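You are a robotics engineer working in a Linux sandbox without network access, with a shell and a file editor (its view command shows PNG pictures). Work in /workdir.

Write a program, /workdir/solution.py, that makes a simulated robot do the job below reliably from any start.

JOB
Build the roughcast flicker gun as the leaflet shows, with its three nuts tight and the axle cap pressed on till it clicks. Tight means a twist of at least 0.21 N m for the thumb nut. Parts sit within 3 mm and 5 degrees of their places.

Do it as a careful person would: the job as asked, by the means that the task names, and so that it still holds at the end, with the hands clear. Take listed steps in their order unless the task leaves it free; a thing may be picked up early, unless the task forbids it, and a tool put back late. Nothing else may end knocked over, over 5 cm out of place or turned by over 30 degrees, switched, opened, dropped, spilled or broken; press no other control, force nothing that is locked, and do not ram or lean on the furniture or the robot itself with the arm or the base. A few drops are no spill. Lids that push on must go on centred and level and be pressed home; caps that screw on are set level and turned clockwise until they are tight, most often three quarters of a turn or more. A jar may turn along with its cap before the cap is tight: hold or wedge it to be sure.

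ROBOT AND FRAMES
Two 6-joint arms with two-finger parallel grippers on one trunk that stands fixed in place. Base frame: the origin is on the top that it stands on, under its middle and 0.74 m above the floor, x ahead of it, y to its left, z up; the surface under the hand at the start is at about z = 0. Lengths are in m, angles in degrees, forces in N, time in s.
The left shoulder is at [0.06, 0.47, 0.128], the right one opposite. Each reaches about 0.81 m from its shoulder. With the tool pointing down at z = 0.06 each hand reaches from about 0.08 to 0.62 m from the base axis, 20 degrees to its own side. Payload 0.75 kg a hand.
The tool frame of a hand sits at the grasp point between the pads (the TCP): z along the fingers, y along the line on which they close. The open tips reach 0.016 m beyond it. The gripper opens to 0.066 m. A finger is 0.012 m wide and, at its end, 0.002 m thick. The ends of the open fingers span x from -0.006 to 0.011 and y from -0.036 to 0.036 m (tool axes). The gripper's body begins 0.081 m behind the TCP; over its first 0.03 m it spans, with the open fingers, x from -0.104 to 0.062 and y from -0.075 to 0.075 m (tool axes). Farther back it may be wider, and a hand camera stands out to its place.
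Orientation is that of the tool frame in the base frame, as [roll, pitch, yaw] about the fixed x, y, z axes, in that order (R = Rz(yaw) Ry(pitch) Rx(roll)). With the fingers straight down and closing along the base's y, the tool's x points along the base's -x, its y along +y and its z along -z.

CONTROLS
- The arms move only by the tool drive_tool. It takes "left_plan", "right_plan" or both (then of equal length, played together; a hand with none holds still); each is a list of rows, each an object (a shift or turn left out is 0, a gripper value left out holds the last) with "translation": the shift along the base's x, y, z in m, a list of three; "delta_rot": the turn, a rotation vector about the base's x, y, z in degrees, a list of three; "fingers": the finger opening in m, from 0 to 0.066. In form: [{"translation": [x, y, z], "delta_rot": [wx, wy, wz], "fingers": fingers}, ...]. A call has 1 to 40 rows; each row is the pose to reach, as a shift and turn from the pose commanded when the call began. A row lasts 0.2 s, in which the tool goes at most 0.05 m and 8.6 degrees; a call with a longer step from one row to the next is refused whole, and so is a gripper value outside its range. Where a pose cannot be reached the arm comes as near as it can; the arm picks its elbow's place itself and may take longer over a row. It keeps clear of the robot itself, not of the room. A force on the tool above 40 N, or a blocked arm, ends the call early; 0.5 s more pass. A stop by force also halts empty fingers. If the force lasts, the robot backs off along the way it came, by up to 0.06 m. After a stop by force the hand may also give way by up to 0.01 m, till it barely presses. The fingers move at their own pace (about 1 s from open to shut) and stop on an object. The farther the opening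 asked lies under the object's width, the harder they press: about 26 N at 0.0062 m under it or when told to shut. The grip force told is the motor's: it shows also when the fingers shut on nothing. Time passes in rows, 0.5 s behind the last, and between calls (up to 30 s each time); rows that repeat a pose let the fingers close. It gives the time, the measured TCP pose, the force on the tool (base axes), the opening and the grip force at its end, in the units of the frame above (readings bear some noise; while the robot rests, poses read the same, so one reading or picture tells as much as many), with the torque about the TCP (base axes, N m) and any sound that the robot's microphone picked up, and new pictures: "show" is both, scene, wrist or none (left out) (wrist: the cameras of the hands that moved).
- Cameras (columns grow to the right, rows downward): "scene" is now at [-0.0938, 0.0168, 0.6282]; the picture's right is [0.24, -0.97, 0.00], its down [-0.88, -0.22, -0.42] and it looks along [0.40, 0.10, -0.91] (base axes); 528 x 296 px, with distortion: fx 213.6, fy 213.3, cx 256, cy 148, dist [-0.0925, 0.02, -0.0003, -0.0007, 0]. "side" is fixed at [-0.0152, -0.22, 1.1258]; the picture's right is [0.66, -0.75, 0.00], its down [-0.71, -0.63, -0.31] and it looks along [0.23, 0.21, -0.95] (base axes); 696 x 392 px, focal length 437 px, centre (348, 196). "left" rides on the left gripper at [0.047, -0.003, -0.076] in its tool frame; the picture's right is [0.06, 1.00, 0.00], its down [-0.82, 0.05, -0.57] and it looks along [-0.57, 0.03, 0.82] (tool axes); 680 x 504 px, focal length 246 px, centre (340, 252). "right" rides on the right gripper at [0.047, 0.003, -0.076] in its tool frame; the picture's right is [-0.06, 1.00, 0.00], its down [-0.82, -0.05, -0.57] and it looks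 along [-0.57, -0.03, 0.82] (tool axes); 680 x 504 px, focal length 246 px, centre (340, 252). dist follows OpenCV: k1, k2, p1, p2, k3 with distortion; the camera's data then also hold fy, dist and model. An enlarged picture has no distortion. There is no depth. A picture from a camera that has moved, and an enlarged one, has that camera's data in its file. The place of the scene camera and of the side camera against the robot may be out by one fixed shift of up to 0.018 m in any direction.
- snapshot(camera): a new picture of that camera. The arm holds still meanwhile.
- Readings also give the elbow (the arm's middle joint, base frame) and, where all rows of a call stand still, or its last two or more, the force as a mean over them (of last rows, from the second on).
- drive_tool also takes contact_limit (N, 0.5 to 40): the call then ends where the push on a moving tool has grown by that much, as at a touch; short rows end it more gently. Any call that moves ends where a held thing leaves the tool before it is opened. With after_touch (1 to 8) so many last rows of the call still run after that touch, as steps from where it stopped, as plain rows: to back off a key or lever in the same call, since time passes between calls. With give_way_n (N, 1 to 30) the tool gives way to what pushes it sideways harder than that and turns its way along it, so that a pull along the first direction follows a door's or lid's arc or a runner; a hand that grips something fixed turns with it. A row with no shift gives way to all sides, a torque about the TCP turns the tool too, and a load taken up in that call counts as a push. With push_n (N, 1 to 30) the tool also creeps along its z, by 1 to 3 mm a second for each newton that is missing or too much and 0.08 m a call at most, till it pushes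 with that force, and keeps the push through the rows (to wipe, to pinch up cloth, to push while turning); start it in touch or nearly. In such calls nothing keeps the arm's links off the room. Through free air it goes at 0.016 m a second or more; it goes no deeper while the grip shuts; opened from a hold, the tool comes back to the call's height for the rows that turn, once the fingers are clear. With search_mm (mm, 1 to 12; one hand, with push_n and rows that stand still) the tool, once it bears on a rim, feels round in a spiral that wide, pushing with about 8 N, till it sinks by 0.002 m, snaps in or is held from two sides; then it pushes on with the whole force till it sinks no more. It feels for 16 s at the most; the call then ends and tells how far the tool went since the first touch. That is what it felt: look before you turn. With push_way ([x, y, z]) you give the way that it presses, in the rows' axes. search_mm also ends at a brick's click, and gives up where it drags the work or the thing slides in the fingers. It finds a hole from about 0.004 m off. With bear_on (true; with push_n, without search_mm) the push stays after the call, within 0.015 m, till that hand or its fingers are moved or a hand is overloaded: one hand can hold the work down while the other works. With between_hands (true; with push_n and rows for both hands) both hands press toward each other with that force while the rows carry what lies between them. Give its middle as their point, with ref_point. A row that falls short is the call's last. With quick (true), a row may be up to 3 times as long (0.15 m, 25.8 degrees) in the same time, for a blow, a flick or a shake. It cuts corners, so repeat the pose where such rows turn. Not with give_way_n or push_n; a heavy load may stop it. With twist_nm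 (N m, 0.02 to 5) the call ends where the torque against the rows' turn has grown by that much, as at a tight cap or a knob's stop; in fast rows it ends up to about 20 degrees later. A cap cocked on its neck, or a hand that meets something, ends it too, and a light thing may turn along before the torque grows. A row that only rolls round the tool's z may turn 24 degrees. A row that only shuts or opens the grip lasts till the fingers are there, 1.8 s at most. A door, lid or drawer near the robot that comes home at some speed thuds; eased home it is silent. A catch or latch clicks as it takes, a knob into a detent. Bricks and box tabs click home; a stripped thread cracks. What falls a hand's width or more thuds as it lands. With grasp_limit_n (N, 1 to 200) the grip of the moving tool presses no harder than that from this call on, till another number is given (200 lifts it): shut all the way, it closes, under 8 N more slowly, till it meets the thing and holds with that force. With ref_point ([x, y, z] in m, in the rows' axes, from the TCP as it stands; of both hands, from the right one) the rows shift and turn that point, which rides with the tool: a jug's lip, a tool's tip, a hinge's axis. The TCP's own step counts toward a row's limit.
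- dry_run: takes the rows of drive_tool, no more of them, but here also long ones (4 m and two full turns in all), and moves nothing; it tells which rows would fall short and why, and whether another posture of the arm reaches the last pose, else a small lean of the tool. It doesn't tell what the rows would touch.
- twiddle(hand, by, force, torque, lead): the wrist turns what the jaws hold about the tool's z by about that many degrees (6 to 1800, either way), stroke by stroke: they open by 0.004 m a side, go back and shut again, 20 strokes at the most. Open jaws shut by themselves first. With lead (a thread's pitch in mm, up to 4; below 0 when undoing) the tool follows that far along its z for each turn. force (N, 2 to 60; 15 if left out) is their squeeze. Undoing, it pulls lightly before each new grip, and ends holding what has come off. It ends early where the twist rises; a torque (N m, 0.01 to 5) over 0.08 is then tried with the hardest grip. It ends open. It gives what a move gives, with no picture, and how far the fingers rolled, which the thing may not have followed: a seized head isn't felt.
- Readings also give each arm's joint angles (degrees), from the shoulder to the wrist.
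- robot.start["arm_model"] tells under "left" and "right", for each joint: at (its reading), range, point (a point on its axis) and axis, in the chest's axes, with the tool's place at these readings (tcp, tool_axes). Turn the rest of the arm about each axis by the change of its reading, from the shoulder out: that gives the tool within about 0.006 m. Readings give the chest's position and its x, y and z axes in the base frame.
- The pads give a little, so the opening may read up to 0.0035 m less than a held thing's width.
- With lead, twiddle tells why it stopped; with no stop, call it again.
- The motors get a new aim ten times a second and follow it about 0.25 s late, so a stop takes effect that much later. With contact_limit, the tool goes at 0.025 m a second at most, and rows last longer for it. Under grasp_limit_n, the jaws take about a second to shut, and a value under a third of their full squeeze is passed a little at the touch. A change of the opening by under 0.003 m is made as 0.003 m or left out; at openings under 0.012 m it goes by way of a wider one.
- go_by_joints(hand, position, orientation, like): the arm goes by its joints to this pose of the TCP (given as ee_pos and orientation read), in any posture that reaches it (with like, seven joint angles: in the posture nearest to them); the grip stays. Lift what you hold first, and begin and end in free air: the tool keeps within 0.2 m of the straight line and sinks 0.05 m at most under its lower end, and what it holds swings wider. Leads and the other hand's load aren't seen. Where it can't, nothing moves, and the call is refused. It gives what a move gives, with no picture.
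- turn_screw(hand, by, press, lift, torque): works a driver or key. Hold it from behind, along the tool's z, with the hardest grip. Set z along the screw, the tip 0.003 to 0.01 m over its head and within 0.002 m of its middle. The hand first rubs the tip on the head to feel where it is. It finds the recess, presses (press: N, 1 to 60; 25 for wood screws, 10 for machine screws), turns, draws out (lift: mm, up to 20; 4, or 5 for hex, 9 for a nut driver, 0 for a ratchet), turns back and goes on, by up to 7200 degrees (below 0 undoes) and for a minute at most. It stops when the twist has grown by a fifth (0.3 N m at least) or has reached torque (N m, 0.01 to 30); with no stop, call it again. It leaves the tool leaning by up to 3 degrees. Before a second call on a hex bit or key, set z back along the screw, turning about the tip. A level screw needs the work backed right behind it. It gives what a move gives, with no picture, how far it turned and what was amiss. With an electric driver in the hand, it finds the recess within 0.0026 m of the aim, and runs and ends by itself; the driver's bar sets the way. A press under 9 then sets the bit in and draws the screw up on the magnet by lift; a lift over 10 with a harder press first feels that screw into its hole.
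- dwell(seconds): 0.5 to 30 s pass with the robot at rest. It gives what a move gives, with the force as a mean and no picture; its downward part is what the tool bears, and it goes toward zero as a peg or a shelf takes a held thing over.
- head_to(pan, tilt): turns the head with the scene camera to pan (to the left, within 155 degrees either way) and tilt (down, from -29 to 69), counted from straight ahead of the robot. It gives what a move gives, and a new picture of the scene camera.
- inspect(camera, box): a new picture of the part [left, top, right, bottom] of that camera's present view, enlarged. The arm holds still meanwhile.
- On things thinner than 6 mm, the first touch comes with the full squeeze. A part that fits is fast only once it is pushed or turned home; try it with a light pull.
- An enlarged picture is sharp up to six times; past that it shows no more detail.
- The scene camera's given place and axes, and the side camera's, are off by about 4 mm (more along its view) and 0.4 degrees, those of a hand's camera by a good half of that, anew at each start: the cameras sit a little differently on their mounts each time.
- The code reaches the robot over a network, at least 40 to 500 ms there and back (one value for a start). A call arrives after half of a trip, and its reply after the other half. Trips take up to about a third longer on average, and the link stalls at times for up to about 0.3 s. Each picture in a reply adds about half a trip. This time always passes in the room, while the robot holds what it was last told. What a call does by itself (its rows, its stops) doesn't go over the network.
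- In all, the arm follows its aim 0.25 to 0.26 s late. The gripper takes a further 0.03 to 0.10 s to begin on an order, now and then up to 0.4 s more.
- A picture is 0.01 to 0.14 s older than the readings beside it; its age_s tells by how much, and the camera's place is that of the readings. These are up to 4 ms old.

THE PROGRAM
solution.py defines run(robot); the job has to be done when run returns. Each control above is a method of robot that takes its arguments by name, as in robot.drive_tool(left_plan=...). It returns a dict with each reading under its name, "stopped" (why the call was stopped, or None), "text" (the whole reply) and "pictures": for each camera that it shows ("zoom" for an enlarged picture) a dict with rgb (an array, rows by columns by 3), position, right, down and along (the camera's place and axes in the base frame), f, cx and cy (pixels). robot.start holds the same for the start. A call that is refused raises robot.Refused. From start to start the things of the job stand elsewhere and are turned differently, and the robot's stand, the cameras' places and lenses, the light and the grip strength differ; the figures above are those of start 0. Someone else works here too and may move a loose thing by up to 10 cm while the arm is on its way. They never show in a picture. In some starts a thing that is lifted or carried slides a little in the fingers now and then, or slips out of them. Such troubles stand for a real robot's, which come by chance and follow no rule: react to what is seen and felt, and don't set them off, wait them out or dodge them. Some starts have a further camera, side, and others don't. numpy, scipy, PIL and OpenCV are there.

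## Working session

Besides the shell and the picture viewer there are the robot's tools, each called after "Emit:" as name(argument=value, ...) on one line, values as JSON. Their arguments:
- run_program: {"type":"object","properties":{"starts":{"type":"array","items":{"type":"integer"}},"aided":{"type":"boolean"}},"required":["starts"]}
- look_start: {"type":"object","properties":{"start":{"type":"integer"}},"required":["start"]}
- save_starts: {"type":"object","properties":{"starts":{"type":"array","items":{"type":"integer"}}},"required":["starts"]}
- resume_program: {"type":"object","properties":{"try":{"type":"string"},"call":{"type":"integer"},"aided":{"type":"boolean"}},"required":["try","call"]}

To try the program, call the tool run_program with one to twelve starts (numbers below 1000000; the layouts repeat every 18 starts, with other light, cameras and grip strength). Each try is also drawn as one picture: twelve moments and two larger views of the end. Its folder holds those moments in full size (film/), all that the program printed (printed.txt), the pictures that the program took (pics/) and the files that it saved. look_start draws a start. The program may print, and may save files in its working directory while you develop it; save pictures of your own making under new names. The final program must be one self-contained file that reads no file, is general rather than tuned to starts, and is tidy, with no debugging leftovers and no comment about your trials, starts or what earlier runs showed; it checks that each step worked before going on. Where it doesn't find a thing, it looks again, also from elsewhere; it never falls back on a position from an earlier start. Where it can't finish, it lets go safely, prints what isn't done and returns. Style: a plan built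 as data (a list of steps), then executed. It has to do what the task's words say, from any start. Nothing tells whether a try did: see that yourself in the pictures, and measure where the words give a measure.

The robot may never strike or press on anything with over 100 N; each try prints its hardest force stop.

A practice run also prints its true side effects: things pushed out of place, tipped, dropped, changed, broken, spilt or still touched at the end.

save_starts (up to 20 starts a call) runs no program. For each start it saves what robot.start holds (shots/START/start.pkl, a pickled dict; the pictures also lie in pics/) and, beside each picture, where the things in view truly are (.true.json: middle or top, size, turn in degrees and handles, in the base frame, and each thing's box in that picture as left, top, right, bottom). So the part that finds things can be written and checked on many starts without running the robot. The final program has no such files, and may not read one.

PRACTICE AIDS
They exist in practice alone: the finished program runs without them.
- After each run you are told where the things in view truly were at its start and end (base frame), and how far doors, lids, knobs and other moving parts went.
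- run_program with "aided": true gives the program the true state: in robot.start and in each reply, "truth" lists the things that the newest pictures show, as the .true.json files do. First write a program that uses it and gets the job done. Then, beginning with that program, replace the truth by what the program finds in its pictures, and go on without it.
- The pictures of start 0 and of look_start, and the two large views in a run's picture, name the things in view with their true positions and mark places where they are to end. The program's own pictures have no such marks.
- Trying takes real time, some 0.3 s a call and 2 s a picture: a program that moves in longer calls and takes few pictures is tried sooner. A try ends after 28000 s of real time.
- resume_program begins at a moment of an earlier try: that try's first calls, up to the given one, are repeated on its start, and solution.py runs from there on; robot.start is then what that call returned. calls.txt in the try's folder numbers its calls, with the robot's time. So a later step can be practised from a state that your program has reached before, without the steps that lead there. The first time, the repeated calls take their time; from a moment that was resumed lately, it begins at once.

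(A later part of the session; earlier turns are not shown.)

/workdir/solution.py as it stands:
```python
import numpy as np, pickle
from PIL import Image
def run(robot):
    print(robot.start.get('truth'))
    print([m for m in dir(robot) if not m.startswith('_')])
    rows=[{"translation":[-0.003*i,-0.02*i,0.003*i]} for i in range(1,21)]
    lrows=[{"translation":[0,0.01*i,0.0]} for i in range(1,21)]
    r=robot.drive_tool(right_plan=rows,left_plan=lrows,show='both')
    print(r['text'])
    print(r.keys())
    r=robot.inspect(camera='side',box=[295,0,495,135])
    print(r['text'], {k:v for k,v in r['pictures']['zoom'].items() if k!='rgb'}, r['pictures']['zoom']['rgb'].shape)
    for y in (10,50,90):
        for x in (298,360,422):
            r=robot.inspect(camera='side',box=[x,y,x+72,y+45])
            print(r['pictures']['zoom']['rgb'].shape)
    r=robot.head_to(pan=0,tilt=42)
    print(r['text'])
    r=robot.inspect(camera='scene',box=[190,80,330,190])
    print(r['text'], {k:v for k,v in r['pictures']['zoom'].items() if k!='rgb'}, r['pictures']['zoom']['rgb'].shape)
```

```bash
cd /workdir; ls -R runs | head -80; head -c 5000 runs/002_start2/printed.txt; cat runs/002_start2/calls.txt
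```

```text
runs:
002_start2

runs/002_start2:
calls.txt
film
film.png
pics
printed.txt
solution.py

runs/002_start2/film:
00_0s.png
01_0s.png
02_5s.png
03_5s.png
04_5s.png
05_5s.png
06_9s.png
07_9s.png
08_9s.png
09_9s.png
10_9s.png
11_9s.png

runs/002_start2/pics:
000_left.json
000_left.png
000_right.json
000_right.png
000_scene.json
000_scene.png
000_side.json
000_side.png
001_left.json
001_left.png
001_right.json
001_right.png
001_scene.json
001_scene.png
002_zoom.json
002_zoom.png
003_zoom.json
003_zoom.png
004_zoom.json
004_zoom.png
005_zoom.json
005_zoom.png
006_zoom.json
006_zoom.png
007_zoom.json
007_zoom.png
008_zoom.json
008_zoom.png
009_zoom.json
009_zoom.png
010_zoom.json
010_zoom.png
011_zoom.json
011_zoom.png
012_scene.json
012_scene.png
013_zoom.json
013_zoom.png
[{'name': 'flicker gun frame', 'centre': [0.342, 0.035, 0.085], 'size': [0.199, 0.182, 0.169], 'yaw': -88.0, 'tilt': 0, 'foot_top_z': [0.0, 0.169]}, {'name': 'square shaft', 'centre': [0.315, 0.46, 0.092], 'size': [0.026, 0.026, 0.156], 'yaw': -90.0, 'tilt': 0, 'foot_top_z': [0.014, 0.17]}, {'name': 'spring comb wheel', 'centre': [0.318, 0.218, 0.009], 'size': [0.1, 0.1, 0.018], 'yaw': -99.0, 'tilt': 0, 'foot_top_z': [0.0, 0.018]}, {'name': 'nylon spacer', 'centre': [0.101, -0.015, 0.006], 'size': [0.03, 0.03, 0.012], 'yaw': 160.0, 'tilt': 0, 'foot_top_z': [0.0, 0.012]}, {'name': 'spring comb wheel', 'centre': [0.184, 0.29, 0.009], 'size': [0.1, 0.1, 0.018], 'yaw': -104.0, 'tilt': 0, 'foot_top_z': [0.0, 0.018]}, {'name': 'nylon spacer', 'centre': [0.072, -0.26, 0.006], 'size': [0.03, 0.03, 0.012], 'yaw': 67.0, 'tilt': 0, 'foot_top_z': [0.0, 0.012]}, {'name': 'spring comb wheel', 'centre': [0.244, -0.142, 0.009], 'size': [0.1, 0.1, 0.018], 'yaw': -93.0, 'tilt': 0, 'foot_top_z': [0.0, 0.018]}, {'name':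 'nylon spacer', 'centre': [0.47, -0.435, 0.006], 'size': [0.03, 0.03, 0.012], 'yaw': -68.0, 'tilt': 0, 'foot_top_z': [0.0, 0.012]}, {'name': 'spring comb wheel', 'centre': [0.268, -0.323, 0.009], 'size': [0.1, 0.1, 0.018], 'yaw': -88.0, 'tilt': 0, 'foot_top_z': [0.0, 0.018]}, {'name': 'flicker bar', 'centre': [0.38, 0.46, 0.07], 'size': [0.014, 0.014, 0.111], 'yaw': -90.0, 'tilt': 0, 'foot_top_z': [0.014, 0.125]}, {'name': 'wooden carrying handle', 'centre': [0.427, 0.54, 0.056], 'size': [0.031, 0.031, 0.113], 'yaw': -144.0, 'tilt': 0, 'foot_top_z': [0.0, 0.113]}, {'name': 'curved hood', 'centre': [0.423, -0.281, 0.056], 'size': [0.155, 0.159, 0.113], 'yaw': -84.0, 'tilt': 0, 'foot_top_z': [0.0, 0.113]}, {'name': 'upper side plate', 'centre': [0.558, 0.365, 0.013], 'size': [0.199, 0.182, 0.026], 'yaw': -105.0, 'tilt': 0, 'foot_top_z': [0.0, 0.026]}, {'name': 'crank', 'centre': [0.481, 0.072, 0.025], 'size': [0.091, 0.029, 0.05], 'yaw': -83.0, 'tilt': 0, 'foot_top_z': [0.0, 0.05]}, {'name': 'thumb nut', 'centre': [0.112, 0.144, 0.007], 'size': [0.028, 0.028, 0.014], 'yaw': 163.0, 'tilt': 0, 'foot_top_z': [0.0, 0.014]}, {'name': 'thumb nut', 'centre': [0.12, 0.085, 0.007], 'size': [0.028, 0.028, 0.014], 'yaw': 92.0, 'tilt': 0, 'foot_top_z': [0.0, 0.014]}]
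['Refused', 'start']
time_s: 4.6
left_ee_pos: [0.2782, 0.4212, 0.3241]
left_orientation: [179.8, -0.7, 179.7]
left_contact_force: [3.2, -2.1, 2.5]
left_ft_torque: [-0.04, -0.06, 0.11]
left_width: 0.0661
left_finger_force: 0.0
left_joint angles: [12.6, -22.2, 0.0, 93.7, 0.0, 109.4, 12.3]
left_elbow: [0.003, 0.4829, 0.4279]
right_ee_pos: [0.2896, -0.4418, 0.2866]
right_orientation: [-179.9, -0.7, -179.5]
right_contact_force: [3.7, 0.6, 2.7]
right_ft_torque: [-0.01, -0.11, -0.06]
right_width: 0.0661
right_finger_force: 0.0
right_joint angles: [7.0, -22.6, 0.0, 101.4, 0.0, 102.0, 6.5]
right_elbow: [-0.0002, -0.477, 0.4281]
left joints allow a turn about the tool's z of: [180.0, -160.0]
right joints allow a turn about the tool's z of: [170.0, -180.0]
chest position: [0.0001, -0.0002, 0.1278]
chest axes: [[1.0, 0.0, 0.0], [0.0, 1.0, 0.0], [0.0, 0.0, 1.0]]
head pan, tilt: [0.9, 56.5]
dict_keys(['stopped', 'text', 'time_s', 'left_ee_pos', 'left_orientation', 'left_contact_force', 'left_ft_torque', 'left_width', 'left_finger_force', 'left_joint angles', 'left_elbow', 'right_ee_pos', 'right_orientation', 'right_contact_force', 'right_ft_torque', 'right_width', 'right_finger_force', 'right_joint angles', 'right_elbow', "left joints allow a turn about the tool's z of", "right joints allow a turn about the tool's z of", 'chest position', 'chest axes', 'head pan, tilt', 'truth', 'pictures'])
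2.90 times; it has an f, cx and cy of its own {'position': array([0.0541, 0.0391, 1.1662]), 'right': array([ 0.0993, -0.9951,  0.    ]), 'down': array([-0.9706, -0.0969, -0.2205]), 'along': array([ 0.2194,  0.0219, -0.9754]), 'f': 1310.1, 'cx': 211.5, 'cy': 569.1, 'age_s': 0.105} (392, 696, 3)
(392, 696, 3)
(392, 696, 3)
(392, 696, 3)
(392, 696, 3)
(392, 696, 3)
(392, 696, 3)
(392, 696, 3)
(392, 696, 3)
(392, 696, 3)
time_s: 8.6
left_ee_pos: [0.2778, 0.4215, 0.3238]
left_orientation: [179.8, -0.8, 179.7]
left_contact_force: [2.7, -1.2, 2.1]
left_ft_torque: [0.03, -0.05, 0.07]
left_width: 0.0661
left_finger_force: 0.1
left_joint angles: [12.6, -22.2, 0.0, 93.8, 0.0, 109.4, 12.2]
left_elbow: [0.003, 0.4829, 0.4279]
right_ee_pos: [0.2891, -0.4417, 0.2863]
right_orientation: [-180.0, -0.8, -179.5]
right_contact_force: [3.3, 1.6, 2.0]
right_ft_torque: [0.0, -0.07, -0.08]
right_width: 0.0661
right_finger_force: 0.1
right_joint angles: [7.0, -22.7, 0.0, 101.5, 0.1, 102.0, 6.4]
right_elbow: [-0.0002, -0.477, 0.4281]
chest position: [0.0001, -0.0002, 0.1278]
chest axes: [[1.0, 0.0, 0.0], [0.0, 1.0, 0.0], [0.0, 0.0, 1.0]]
head pan, tilt: [0.0, 42.0]
2.64 times; it has an f, cx and cy of its own {'position': array([-6.210e-02,  1.000e-04,  6.624e-01]), 'right': array([ 8.e-04, -1.e+00,  0.e+00]), 'd1 4.6 s drive_tool
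2 5.1 s inspect
3 5.3 s inspect
4 5.5 s inspect
5 5.8 s inspect
6 6.0 s inspect
7 6.3 s inspect
8 6.5 s inspect
9 6.7 s inspect
10 7.0 s inspect
11 7.2 s inspect
12 8.6 s head_to
13 8.8 s inspect
```

View /workdir/runs/002_start2/film.png

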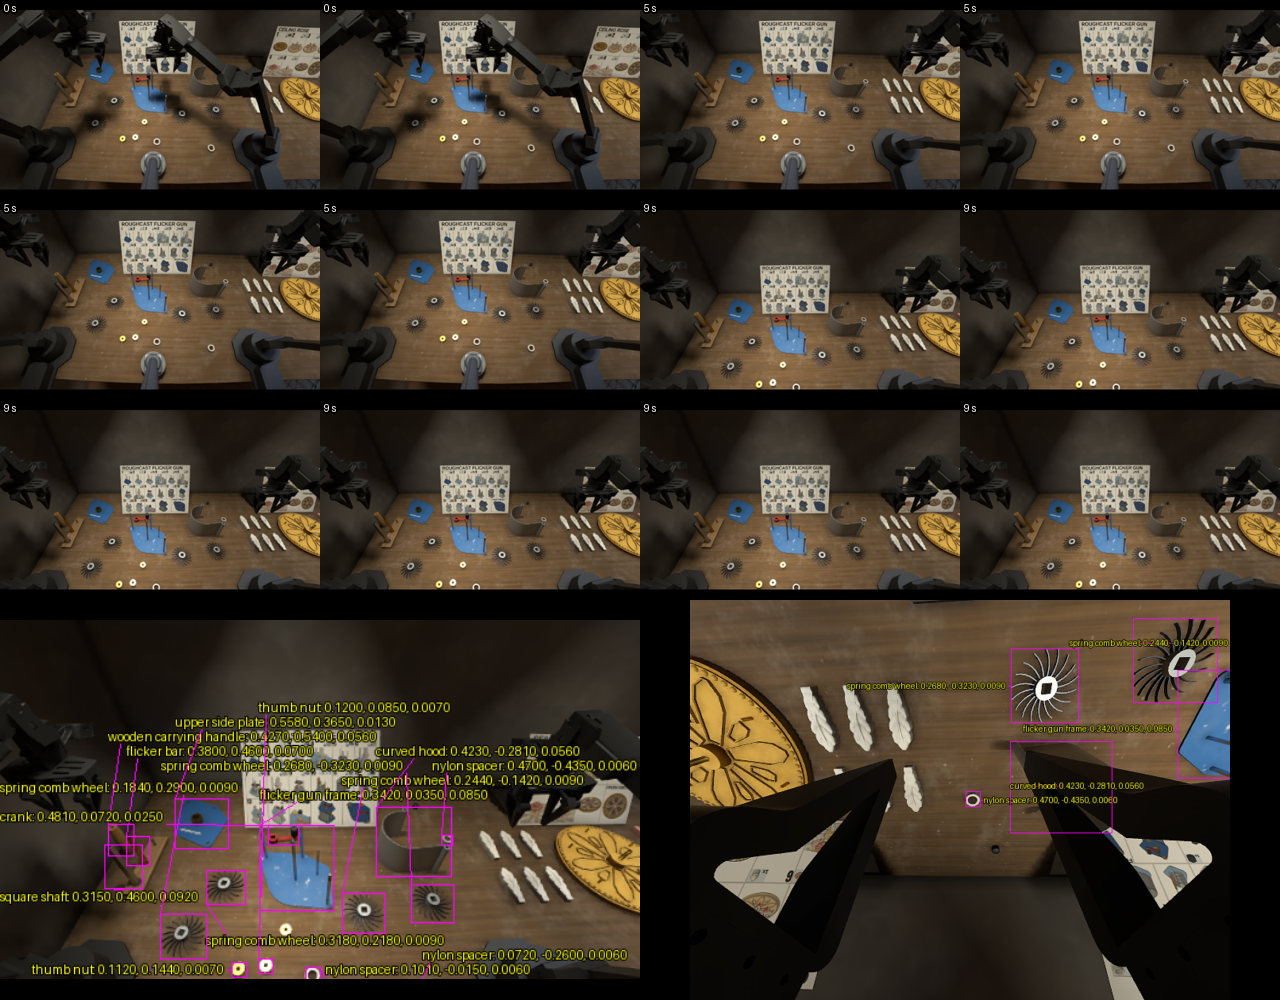

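```bash
cd /workdir; python3 - <<'E'
from PIL import Image
ims=[Image.open(f'runs/002_start2/pics/{i:03d}_zoom.png') for i in range(3,12)]
W=Image.new('RGB',(696*3,392*3))
for i in range(9): W.paste(ims[i],((i%3)*696,(i//3)*392))
W.save('/tmp/leaf.png')
E
```

```text
(no output)
```

View /tmp/leaf.png

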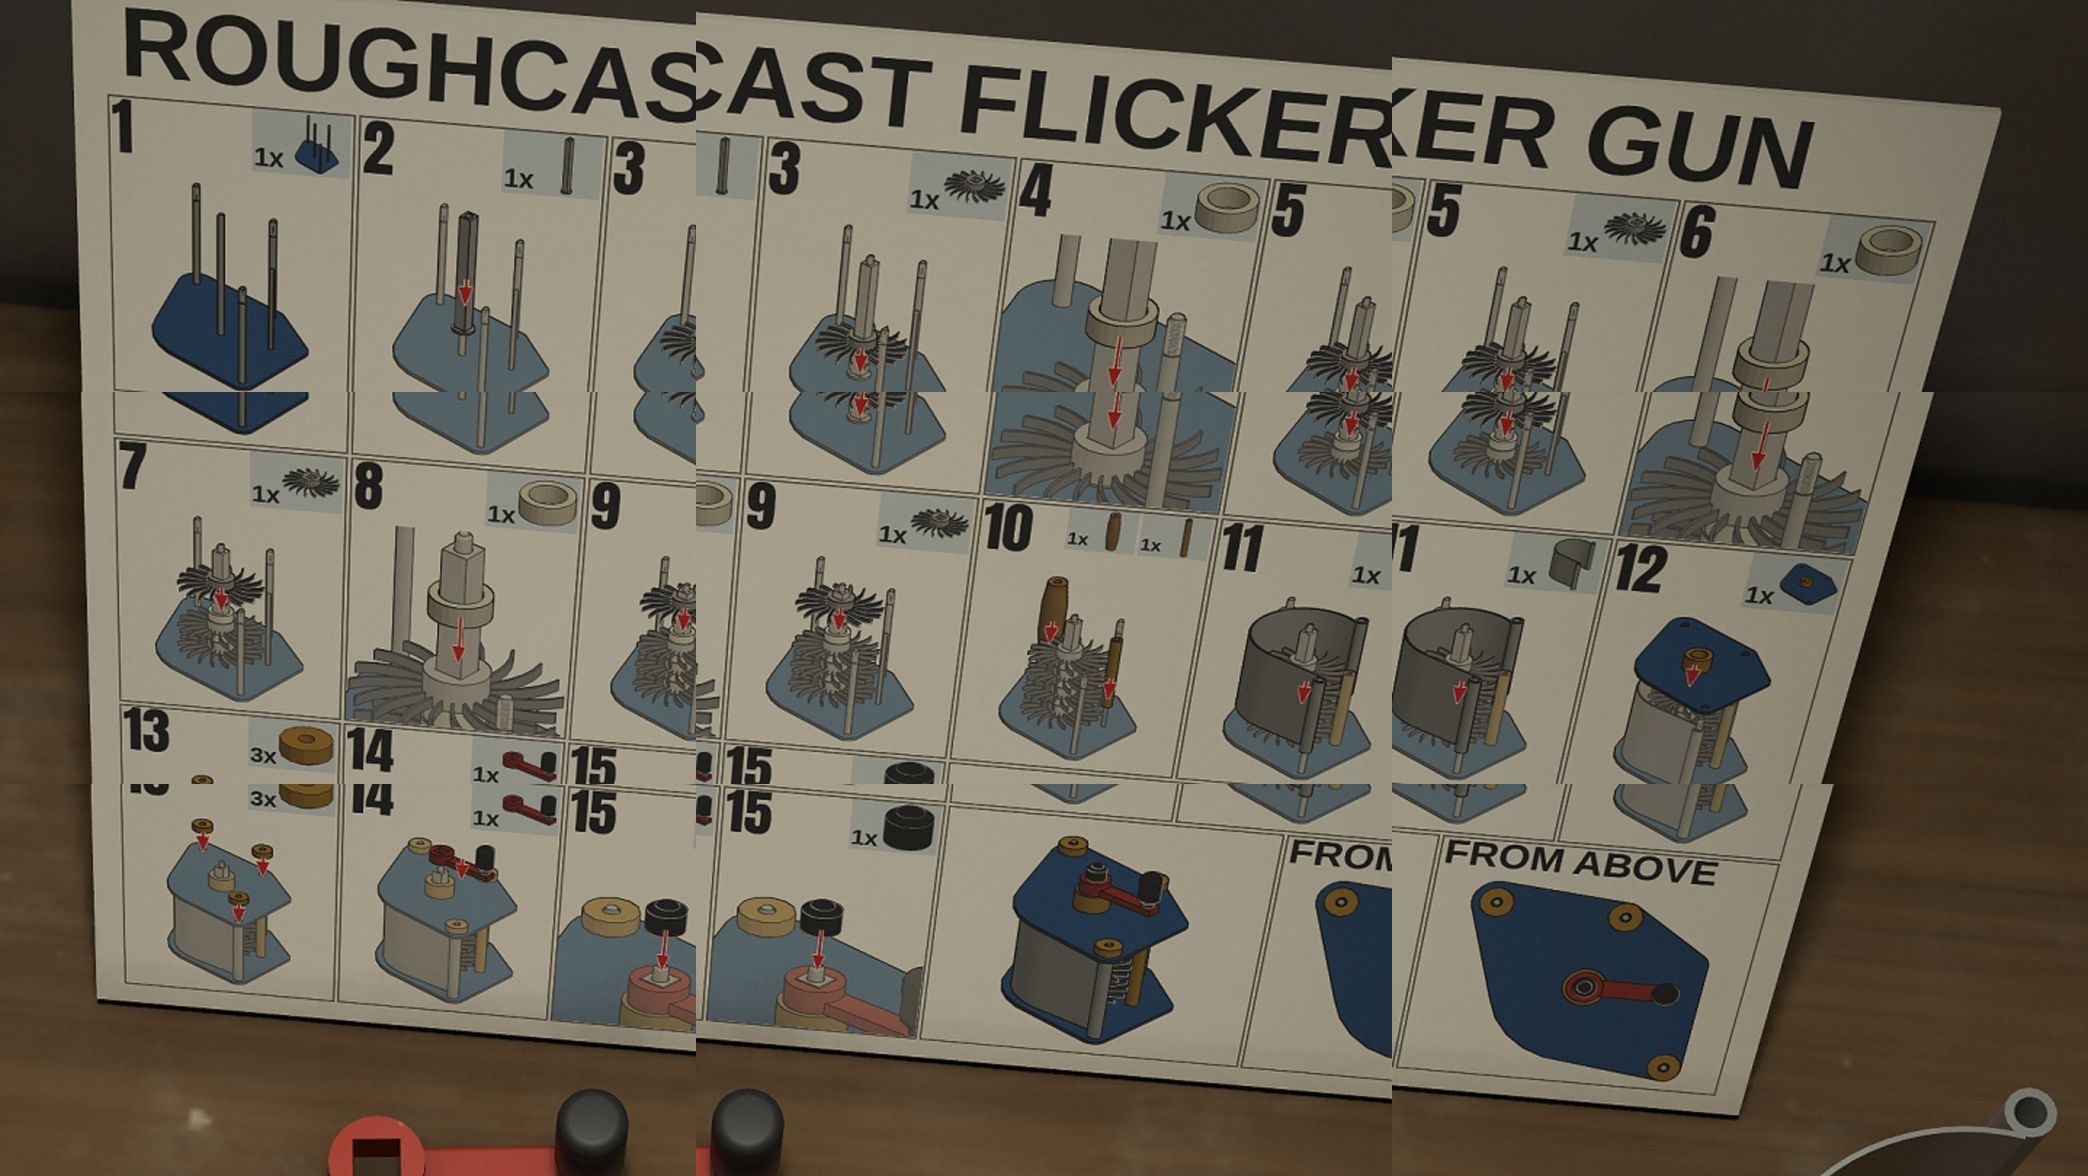

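```bash
mkdir -p /workdir/dev; cd /workdir; cat > dev/base0.py <<'E'
import numpy as np, pickle, time, cv2
from scipy.spatial.transform import Rotation as Rot
def rpy(o): return Rot.from_euler('xyz',o,degrees=True).as_matrix()
def proj(p,X):
    d=np.asarray(X,float)-p['position']
    x,y,z=d@p['right'],d@p['down'],d@p['along']
    x,y=x/z,y/z
    if 'dist' in p:
        k=p['dist']; r2=x*x+y*y; s=1+k[0]*r2+k[1]*r2*r2
        x,y=x*s,y*s
    return np.array([p['cx']+p['f']*x,p['cy']+p['f']*y])
def toolR(az,tilt,spin=0):
    "az: heading of the fingers' lean, tilt from straight down"
    return Rot.from_euler('z',az,degrees=True).as_matrix()@Rot.from_euler('y',-tilt,degrees=True).as_matrix()@np.diag([-1.,1,-1])@Rot.from_euler('z',spin,degrees=True).as_matrix()
class Bot:
    def __init__(s,robot):
        s.r=robot; s.last=robot.start; s.log=[]
        s.cmd={h:[np.array(s.last[h+'_ee_pos']),rpy(s.last[h+'_orientation'])] for h in('left','right')}
    def call(s,name,tag='',**kw):
        t=time.time()
        r=getattr(s.r,name)(**kw)
        if 'left_ee_pos' in r: s.last=r
        s.log.append((name,tag,kw,r,{h:[c.copy() for c in s.cmd[h]] for h in s.cmd},time.time()-t))
        return r
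    def move(s,h,p,R=None,fingers=None,v=0.03,w=8,hold=0,**kw):
        p0,R0=s.cmd[h]
        if R is None:R=R0
        d=np.asarray(p,float)-p0; rv=Rot.from_matrix(R@R0.T).as_rotvec(degrees=True)
        n=max(1,int(np.ceil(max(np.linalg.norm(d)/v,np.linalg.norm(rv)/w))))
        rows=[{'translation':list(d*i/n),'delta_rot':list(rv*i/n)} for i in range(1,n+1)]
        rows+=[dict(rows[-1]) for _ in range(hold)]
        if fingers is not None: rows[0]['fingers']=fingers
        s.cmd[h]=[np.asarray(p,float),R]
        return s.call('drive_tool',**{h+'_plan':rows},**kw)
    def zoom(s,cam,c,k,size,tag=''):
        w,h=size[0]/k,size[1]/k
        x=min(max(c[0]-w/2,0),size[0]-w); y=min(max(c[1]-h/2,0),size[1]-h)
        return s.call('inspect',tag=tag,camera=cam,box=[x,y,x+w,y+h])
    def save(s): pickle.dump((s.r.start,s.log),open('log.pkl','wb'))
E
cat dev/base0.py > solution.py; cat >> solution.py <<'E'
def run(robot):
    b=Bot(robot)
    b.move('left',[0.2,0.62,0.3]); b.move('right',[0.2,-0.62,0.3])
    side=b.call('snapshot',camera='side')['pictures']['side']
    for c in ([0.342,0.035,0.06],[0.35,0.48,0.07],[0.318,0.218,0.01],[0.423,-0.281,0.056],[0.558,0.365,0.013],[0.481,0.072,0.025],[0.115,0.07,0.007]):
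        b.zoom('side',proj(side,c),5,(696,392))
    r=b.call('snapshot',camera='left')
    print(r['text'],r.keys())
    for n,c,z in (('wheel',[0.318,0.218,0.018],0.10),('nut',[0.12,0.085,0.014],0.07),('spacer',[0.101,-0.015,0.012],0.07)):
        az=np.degrees(np.arctan2(c[1]-0.47,c[0]-0.06))
        R=toolR(az,0)
        b.move('left',[*b.cmd['left'][0][:2],0.2])
        p=np.array([c[0],c[1],0.2])+R@[-0.02,0,0]
        b.move('left',p,R)
        p[2]=z
        r=b.move('left',p,R,show='wrist')
        print(n,p,r['left_ee_pos'],r['left_orientation'],r['left_contact_force'])
        b.zoom('left',proj(r['pictures']['left'],c),2.5,(680,504))
    b.save()
    for l in b.log: print(l[0],round(l[-1],2))
E
```

```text
(no output)
```

Emit:
run_program(starts=[2], aided=true)

```text
start 2: the program ran to its end; ended at 24 s after 23 calls; force stops 1, the hardest at 40 N; side effects: none; picture: runs/003_start2/film.png
truly, at the start (base frame, m): flicker gun frame middle [0.342, 0.035, 0.085], turned -88.0 degrees; square shaft middle [0.315, 0.46, 0.092], turned -90.0 degrees; spring comb wheel middle [0.318, 0.218, 0.009], turned -99.0 degrees; nylon spacer middle [0.101, -0.015, 0.006], turned 160.0 degrees; spring comb wheel middle [0.184, 0.29, 0.009], turned -104.0 degrees; nylon spacer middle [0.072, -0.26, 0.006], turned 67.0 degrees; spring comb wheel middle [0.244, -0.142, 0.009], turned -93.0 degrees; nylon spacer middle [0.47, -0.435, 0.006], turned -68.0 degrees; spring comb wheel middle [0.268, -0.323, 0.009], turned -88.0 degrees; flicker bar middle [0.38, 0.46, 0.07], turned -90.0 degrees; wooden carrying handle middle [0.427, 0.54, 0.056], turned -144.0 degrees; curved hood middle [0.423, -0.281, 0.056], turned -84.0 degrees;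 upper side plate middle [0.558, 0.365, 0.013], turned -105.0 degrees; crank middle [0.481, 0.072, 0.025], turned -83.0 degrees; thumb nut middle [0.112, 0.144, 0.007], turned 163.0 degrees; thumb nut middle [0.12, 0.085, 0.007], turned 92.0 degrees
truly, at the end (base frame, m): flicker gun frame middle [0.342, 0.035, 0.085], turned -88.0 degrees; square shaft middle [0.315, 0.46, 0.092], turned -90.0 degrees; spring comb wheel middle [0.318, 0.218, 0.009], turned -99.0 degrees; nylon spacer middle [0.101, -0.015, 0.006], turned 160.0 degrees; spring comb wheel middle [0.184, 0.29, 0.009], turned -104.0 degrees; nylon spacer middle [0.072, -0.26, 0.006], turned 67.0 degrees; spring comb wheel middle [0.244, -0.142, 0.009], turned -93.0 degrees; nylon spacer middle [0.47, -0.435, 0.006], turned -68.0 degrees; spring comb wheel middle [0.268, -0.323, 0.009], turned -88.0 degrees; flicker bar middle [0.38, 0.46, 0.07], turned -90.0 degrees; wooden carrying handle middle [0.427, 0.54, 0.056], turned -144.0 degrees; curved hood middle [0.423, -0.281, 0.056], turned -84.0 degrees; upper side plate middle [0.558, 0.365, 0.013], turned -105.0 degrees; crank middle [0.481, 0.072, 0.025], turned -83.0 degrees; thumb nut middle [0.112, 0.144, 0.007], turned 163.0 degrees; thumb nut middle [0.12, 0.085, 0.007], turned 92.0 degrees
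taken dict_keys(['stopped', 'text', 'taken', 'truth', 'pictures'])
wheel [0.33230752 0.20402521 0.1       ] [0.3502, 0.1122, 0.2015] [-179.4, -0.2, 135.7] [-4.9, 5.9, -2.2]
nut [0.12307971 0.06523854 0.07      ] [0.2191, 0.0212, 0.3026] [-179.0, 0.3, 112.3] [-2.8, 5.9, -2.6]
spacer [ 0.10268471 -0.03492892  0.07      ] [0.219, 0.0213, 0.3038] [-179.0, 0.3, 112.3] [-1.0, 3.2, -1.6]
drive_tool 0.9
drive_tool 1.44
snapshot 0.56
inspect 0.39
inspect 0.43
inspect 0.39
inspect 0.37
inspect 0.31
inspect 0.37
inspect 0.33
snapshot 0.43
drive_tool 0.54
drive_tool 1.15
drive_tool 1.04
inspect 0.39
drive_tool 0.46
drive_tool 0.56
drive_tool 0.83
inspect 0.37
drive_tool 0.31
drive_tool 0.25
drive_tool 0.55
inspect 0.38
```

```bash
cd /workdir; ls runs/* runs/003*/pics
```

```text
runs/002_start2:
calls.txt
film
film.png
pics
printed.txt
solution.py

runs/003_start2:
calls.txt
film
film.png
log.pkl
pics
printed.txt
solution.py

runs/003_start2/pics:
000_left.json
000_left.png
000_right.json
000_right.png
000_scene.json
000_scene.png
000_side.json
000_side.png
004_side.json
004_side.png
005_zoom.json
005_zoom.png
006_zoom.json
006_zoom.png
007_zoom.json
007_zoom.png
008_zoom.json
008_zoom.png
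009_zoom.json
009_zoom.png
010_zoom.json
010_zoom.png
011_zoom.json
011_zoom.png
012_left.json
012_left.png
016_left.json
016_left.png
017_zoom.json
017_zoom.png
020_left.json
020_left.png
022_zoom.json
022_zoom.png
025_left.json
025_left.png
026_zoom.json
026_zoom.png
```

```bash
cd /workdir; cat > dev/mont.py <<'E'
import sys,glob
from PIL import Image, ImageDraw
def mont(files,cols,out,scale=1.0,labels=None):
    ims=[Image.open(f).convert('RGB') if isinstance(f,str) else Image.fromarray(f) for f in files]
    ims=[i.resize((int(i.width*scale),int(i.height*scale)),Image.LANCZOS) if scale!=1 else i for i in ims]
    w=max(i.width for i in ims); h=max(i.height for i in ims)
    W=Image.new('RGB',(w*cols,h*((len(ims)+cols-1)//cols)))
    d=ImageDraw.Draw(W)
    for k,i in enumerate(ims):
        W.paste(i,((k%cols)*w,(k//cols)*h))
        t=labels[k] if labels else (files[k].split('/')[-1] if isinstance(files[k],str) else str(k))
        d.text(((k%cols)*w+3,(k//cols)*h+3),t,fill=(255,255,0))
    W.save(out)
if __name__=='__main__':
    mont(sys.argv[3:],int(sys.argv[1]),'/tmp/m.png',float(sys.argv[2]))
E
python3 dev/mont.py 3 1 runs/003_start2/pics/00[4-9]*png runs/003_start2/pics/01[01]*png
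python3 - <<'E'
import pickle
st,log=pickle.load(open('/workdir/runs/003_start2/log.pkl','rb'))
for n,tag,kw,r,cmd,t in log:
    if n=='drive_tool': print(r['stopped'],'|',cmd['left'][0].round(3),r['left_ee_pos'],r['right_ee_pos'],'|',[l for l in r['text'].split('\n') if ':' not in l or l.split(':')[0] not in r])
E
```

```text
stopped in row 13 (left hand): the force on the tool passed its limit at 40 N (the readings are from after the stop); the commanded pose is now the measured one | [0.2  0.62 0.3 ] [0.2166, 0.5229, 0.31] [0.3491, -0.0416, 0.2144] | []
None | [0.2  0.62 0.3 ] [0.2165, 0.5232, 0.3098] [0.1984, -0.6198, 0.3035] | []
None | [0.2  0.62 0.2 ] [0.2168, 0.5228, 0.2108] [0.1987, -0.6203, 0.304] | []
None | [0.332 0.204 0.2  ] [0.3499, 0.1126, 0.2016] [0.1989, -0.6206, 0.3042] | []
None | [0.332 0.204 0.1  ] [0.3502, 0.1122, 0.2015] [0.1989, -0.6206, 0.3043] | []
None | [0.332 0.204 0.2  ] [0.3525, 0.1098, 0.3013] [0.199, -0.6207, 0.3044] | []
None | [0.123 0.065 0.2  ] [0.2189, 0.0217, 0.3029] [0.199, -0.6208, 0.3045] | []
None | [0.123 0.065 0.07 ] [0.2191, 0.0212, 0.3026] [0.199, -0.6208, 0.3046] | []
None | [0.123 0.065 0.2  ] [0.2193, 0.0209, 0.3007] [0.199, -0.6209, 0.3046] | []
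None | [ 0.103 -0.035  0.2  ] [0.2191, 0.0214, 0.3037] [0.199, -0.6209, 0.3047] | []
None | [ 0.103 -0.035  0.07 ] [0.219, 0.0213, 0.3038] [0.199, -0.6209, 0.3047] | []
```

View /tmp/m.png

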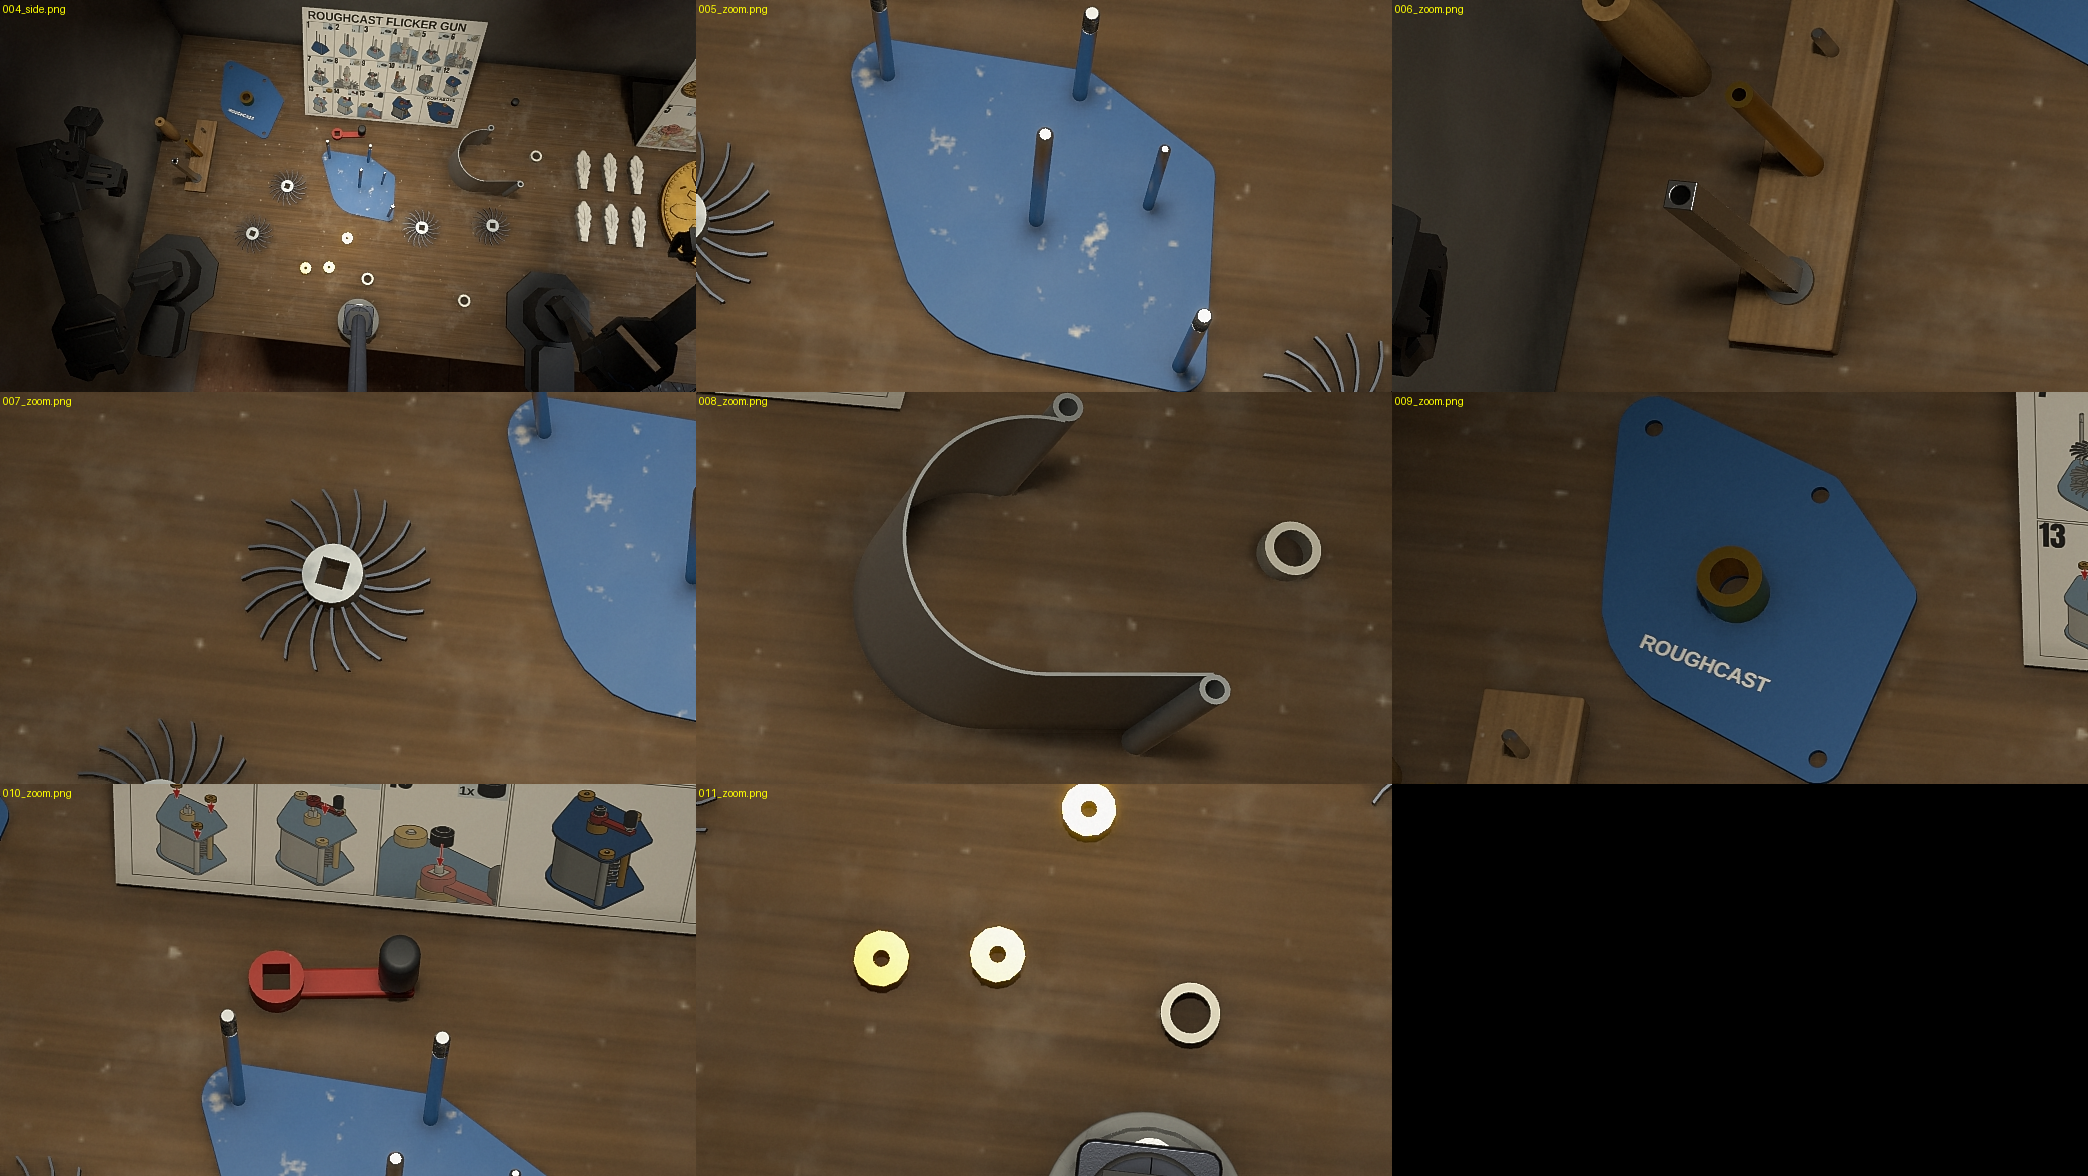

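```bash
cd /workdir; python3 - <<'E'
import pickle,numpy as np
for i in (0,1,2,9):
    s=pickle.load(open(f'shots/{i}/start.pkl','rb'))
    print(s['chest position'],s['chest axes'])
    for h in ('left','right'):
        m=s['arm_model'][h]; P=np.array(m['point']); t=np.array(m['tcp'])
        print(h,m['at'],np.linalg.norm(P[3]-P[1]).round(4),np.linalg.norm(P[5]-P[3]).round(4),np.linalg.norm(t-P[5]).round(4), P[0],
          'upper elev',np.degrees(np.arctan2(np.hypot(*(P[3]-P[1])[:2]),(P[3]-P[1])[2])).round(2),'fore',np.degrees(np.arctan2(np.hypot(*(P[5]-P[3])[:2]),(P[5]-P[3])[2])).round(2), (np.array(m['tool_axes'])@(t-P[5])).round(4))
    for c in ('left','right','scene'):
        p=s['pictures'][c]
        from scipy.spatial.transform import Rotation as Rot
        if c!='scene':
            R=Rot.from_euler('xyz',s[c+'_orientation'],degrees=True).as_matrix()
            print(c,(R.T@(p['position']-s[c+'_ee_pos'])).round(4),(R.T@np.c_[p['right'],p['down'],p['along']]).T.round(3).tolist(),p['f'],p['cx'],p['cy'],p['rgb'].shape,p.get('dist'))
        else: print(c,{k:v for k,v in p.items() if k!='rgb'},p['rgb'].shape)
for i in range(18):
    s=pickle.load(open(f'shots/{i}/start.pkl','rb'))
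    print(i,[(c,p['f'],p['cx'],p['cy'],p['rgb'].shape[:2]) for c,p in s['pictures'].items()])
E
```

```text
[0.0, -0.0, 0.1279] [[1.0, -0.0002, 0.0], [0.0002, 1.0, 0.0], [0.0, 0.0, 1.0]]
left [22.1, 0.68, 0.0, 81.48, 0.01, 99.0, 21.94] 0.3059 0.3 0.1997 [ 0.06   0.47  -0.048] upper elev 11.91 fore 82.14 [ 0.000e+00 -1.000e-04  1.997e-01]
right [55.08, 32.89, 0.0, 43.61, 0.08, 104.93, 54.45] 0.3059 0.3 0.1998 [ 0.06  -0.47  -0.048] upper elev 44.12 fore 76.5 [0.     0.     0.1998]
left [ 0.0471 -0.0025 -0.0758] [[0.059, 0.998, -0.001], [-0.816, 0.048, -0.576], [-0.575, 0.035, 0.818]] 245.8 340.0 252.0 (504, 680, 3) None
right [ 0.0469  0.0027 -0.0757] [[-0.059, 0.998, 0.0], [-0.816, -0.048, -0.575], [-0.574, -0.034, 0.818]] 245.8 340.0 252.0 (504, 680, 3) None
scene {'position': array([-0.0938,  0.0168,  0.6282]), 'right': array([ 0.2445, -0.9696,  0.    ]), 'down': array([-0.8811, -0.2222, -0.4174]), 'along': array([ 0.4047,  0.1021, -0.9087]), 'f': 213.6, 'cx': 256.0, 'cy': 148.0, 'fy': 213.3, 'dist': array([-0.0925,  0.02  , -0.0003, -0.0007,  0.    ]), 'model': 'radial', 'age_s': 0.106} (296, 528, 3)
[-0.0001, 0.0, 0.1281] [[1.0, 0.0, 0.0], [0.0, 1.0, 0.0], [0.0, 0.0, 1.0]]
left [33.18, 7.53, 0.0, 82.11, -0.01, 91.65, 32.97] 0.3058 0.3 0.1997 [ 0.06   0.47  -0.048] upper elev 18.75 fore 89.64 [ 1.000e-04 -0.000e+00  1.998e-01]
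right [52.49, 18.71, 0.0, 66.34, 0.08, 96.24, 51.97] 0.3059 0.3 0.1997 [ 0.06  -0.47  -0.048] upper elev 29.93 fore 85.07 [ 1.000e-04 -0.000e+00  1.997e-01]
left [ 0.0471 -0.0023 -0.076 ] [[0.059, 0.998, 0.0], [-0.817, 0.049, -0.575], [-0.574, 0.034, 0.818]] 245.8 340.0 252.0 (504, 680, 3) None
right [ 0.0467  0.0024 -0.0757] [[-0.061, 0.998, -0.0], [-0.816, -0.05, -0.575], [-0.574, -0.035, 0.818]] 245.8 340.0 252.0 (504, 680, 3) None
scene {'position': array([-0.0824,  0.0083,  0.6366]), 'right': array([ 0.1056, -0.9944,  0.    ]), 'down': array([-0.8504, -0.0903, -0.5183]), 'along': array([ 0.5154,  0.0547, -0.8552]), 'f': 249.8, 'cx': 256.0, 'cy': 148.0, 'fy': 249.5, 'dist': array([-0.0925,  0.02  , -0.0003, -0.0007,  0.    ]), 'model': 'radial', 'age_s': 0.043} (296, 528, 3)
[0.0001, -0.0002, 0.1278] [[1.0, -0.0002, 0.0], [0.0002, 1.0, 0.0], [0.0, 0.0, 1.0]]
left [48.84, -2.45, 0.0, 74.95, 0.1, 108.64, 48.64] 0.3059 0.3 0.1997 [ 0.06   0.47  -0.048] upper elev 8.77 fore 72.5 [ 1.000e-04 -1.000e-04  1.997e-01]
right [55.96, 39.2, 0.0, 32.28, 0.07, 109.82, 55.36] 0.3059 0.2999 0.1997 [ 0.06  -0.47  -0.048] upper elev 50.43 fore 71.49 [1.000e-04 0.000e+00 1.997e-01]
left [ 0.0468 -0.0034 -0.0758] [[0.059, 0.998, 0.001], [-0.817, 0.049, -0.575], [-0.574, 0.034, 0.818]] 245.8 340.0 252.0 (504, 680, 3) None
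right [ 0.0472  0.0034 -0.0754] [[-0.061, 0.998, 0.001], [-0.816, -0.049, -0.575], [-0.574, -0.036, 0.818]] 245.8 340.0 252.0 (504, 680, 3) None
scene {'position': array([-0.0789,  0.0013,  0.6396]), 'right': array([ 0.0152, -0.9999,  0.    ]), 'down': array([-0.8341, -0.0127, -0.5515]), 'along': array([ 0.5514,  0.0084, -0.8342]), 'f': 228.1, 'cx': 256.0, 'cy': 148.0, 'fy': 227.8, 'dist': array([-0.0925,  0.02  , -0.0003, -0.0007,  0.    ]), 'model': 'radial', 'age_s': 0.114} (296, 528, 3)
[0.0001, -0.0, 0.128] [[1.0, 0.0, 0.0], [0.0, 1.0, 0.0], [0.0, 0.0, 1.0]]
left [28.08, -21.1, 0.0, 97.26, -0.04, 104.82, 27.98] 0.3059 0.3001 0.1997 [ 0.06   0.47  -0.048] upper elev 9.88 fore 76.18 [ 1.000e-04 -0.000e+00  1.997e-01]
right [0.22, -3.7, 0.0, 99.31, -0.17, 85.54, -0.37] 0.3059 0.2999 0.1997 [ 0.06  -0.47  -0.048] upper elev 7.53 fore 95.63 [1.000e-04 0.000e+00 1.997e-01]
left [ 0.0475 -0.0029 -0.0758] [[0.058, 0.998, -0.0], [-0.816, 0.048, -0.576], [-0.575, 0.034, 0.817]] 245.8 340.0 252.0 (504, 680, 3) None
right [ 0.0466  0.0036 -0.0757] [[-0.061, 0.998, -0.001], [-0.816, -0.051, -0.576], [-0.575, -0.034, 0.817]] 245.8 340.0 252.0 (504, 680, 3) None
scene {'position': array([-0.0822,  0.0142,  0.6376]), 'right': array([ 0.1798, -0.9837,  0.    ]), 'down': array([-0.8345, -0.1525, -0.5295]), 'along': array([ 0.5209,  0.0952, -0.8483]), 'f': 257.5, 'cx': 256.0, 'cy': 148.0, 'fy': 257.2, 'dist': array([-0.0925,  0.02  , -0.0003, -0.0007,  0.    ]), 'model': 'radial', 'age_s': 0.018} (296, 528, 3)
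0 [('scene', 213.6, 256.0, 148.0, (296, 528)), ('right', 245.8, 340.0, 252.0, (504, 680)), ('left', 245.8, 340.0, 252.0, (504, 680)), ('side', 436.7, 348.0, 196.0, (392, 696))]
1 [('scene', 249.8, 256.0, 148.0, (296, 528)), ('right', 245.8, 340.0, 252.0, (504, 680)), ('left', 245.8, 340.0, 252.0, (504, 680)), ('side', 365.1, 348.0, 196.0, (392, 696))]
2 [('scene', 228.1, 256.0, 148.0, (296, 528)), ('right', 245.8, 340.0, 252.0, (504, 680)), ('left', 245.8, 340.0, 252.0, (504, 680)), ('side', 451.2, 348.0, 196.0, (392, 696))]
3 [('scene', 250.2, 256.0, 148.0, (296, 528)), ('right', 245.8, 340.0, 252.0, (504, 680)), ('left', 245.8, 340.0, 252.0, (504, 680)), ('side', 365.0, 348.0, 196.0, (392, 696))]
4 [('scene', 236.8, 256.0, 148.0, (296, 528)), ('right', 245.8, 340.0, 252.0, (504, 680)), ('left', 245.8, 340.0, 252.0, (504, 680)), ('side', 416.9, 348.0, 196.0, (392, 696))]
5 [('scene', 247.0, 256.0, 148.0, (296, 528)), ('right', 245.8, 340.0, 252.0, (504, 680)), ('left', 245.8, 340.0, 252.0, (504, 680)), ('side', 418.1, 348.0, 196.0, (392, 696))]
6 [('scene', 211.7, 256.0, 148.0, (296, 528)), ('right', 245.8, 340.0, 252.0, (504, 680)), ('left', 245.8, 340.0, 252.0, (504, 680)), ('side', 369.9, 348.0, 196.0, (392, 696))]
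7 [('scene', 212.4, 256.0, 148.0, (296, 528)), ('right', 245.8, 340.0, 252.0, (504, 680)), ('left', 245.8, 340.0, 252.0, (504, 680)), ('side', 515.9, 348.0, 196.0, (392, 696))]
8 [('scene', 283.3, 256.0, 148.0, (296, 528)), ('right', 245.8, 340.0, 252.0, (504, 680)), ('left', 245.8, 340.0, 252.0, (504, 680)), ('side', 538.5, 348.0, 196.0, (392, 696))]
9 [('scene', 257.5, 256.0, 148.0, (296, 528)), ('right', 245.8, 340.0, 252.0, (504, 680)), ('left', 245.8, 340.0, 252.0, (504, 680)), ('side', 426.7, 348.0, 196.0, (392, 696))]
10 [('scene', 277.6, 256.0, 148.0, (296, 528)), ('right', 245.8, 340.0, 252.0, (504, 680)), ('left', 245.8, 340.0, 252.0, (504, 680)), ('side', 529.6, 348.0, 196.0, (392, 696))]
11 [('scene', 263.2, 256.0, 148.0, (296, 528)), ('right', 245.8, 340.0, 252.0, (504, 680)), ('left', 245.8, 340.0, 252.0, (504, 680)), ('side', 538.5, 348.0, 196.0, (392, 696))]
12 [('scene', 239.5, 256.0, 148.0, (296, 528)), ('right', 245.8, 340.0, 252.0, (504, 680)), ('left', 245.8, 340.0, 252.0, (504, 680)), ('side', 392.8, 348.0, 196.0, (392, 696))]
13 [('scene', 236.7, 256.0, 148.0, (296, 528)), ('right', 245.8, 340.0, 252.0, (504, 680)), ('left', 245.8, 340.0, 252.0, (504, 680)), ('side', 373.6, 348.0, 196.0, (392, 696))]
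14 [('scene', 255.0, 256.0, 148.0, (296, 528)), ('right', 245.8, 340.0, 252.0, (504, 680)), ('left', 245.8, 340.0, 252.0, (504, 680)), ('side', 452.1, 348.0, 196.0, (392, 696))]
15 [('scene', 254.9, 256.0, 148.0, (296, 528)), ('right', 245.8, 340.0, 252.0, (504, 680)), ('left', 245.8, 340.0, 252.0, (504, 680)), ('side', 491.9, 348.0, 196.0, (392, 696))]
16 [('scene', 228.4, 256.0, 148.0, (296, 528)), ('right', 245.8, 340.0, 252.0, (504, 680)), ('left', 245.8, 340.0, 252.0, (504, 680)), ('side', 364.6, 348.0, 196.0, (392, 696))]
17 [('scene', 207.0, 256.0, 148.0, (296, 528)), ('right', 245.8, 340.0, 252.0, (504, 680)), ('left', 245.8, 340.0, 252.0, (504, 680)), ('side', 376.1, 348.0, 196.0, (392, 696))]
```

```bash
cd /workdir; python3 dev/mont.py 3 0.85 shots/{1,3,4,5,6,7,8,9,10,11,12,13,14,15,16}/pics/000_side.png
```

```text
(no output)
```

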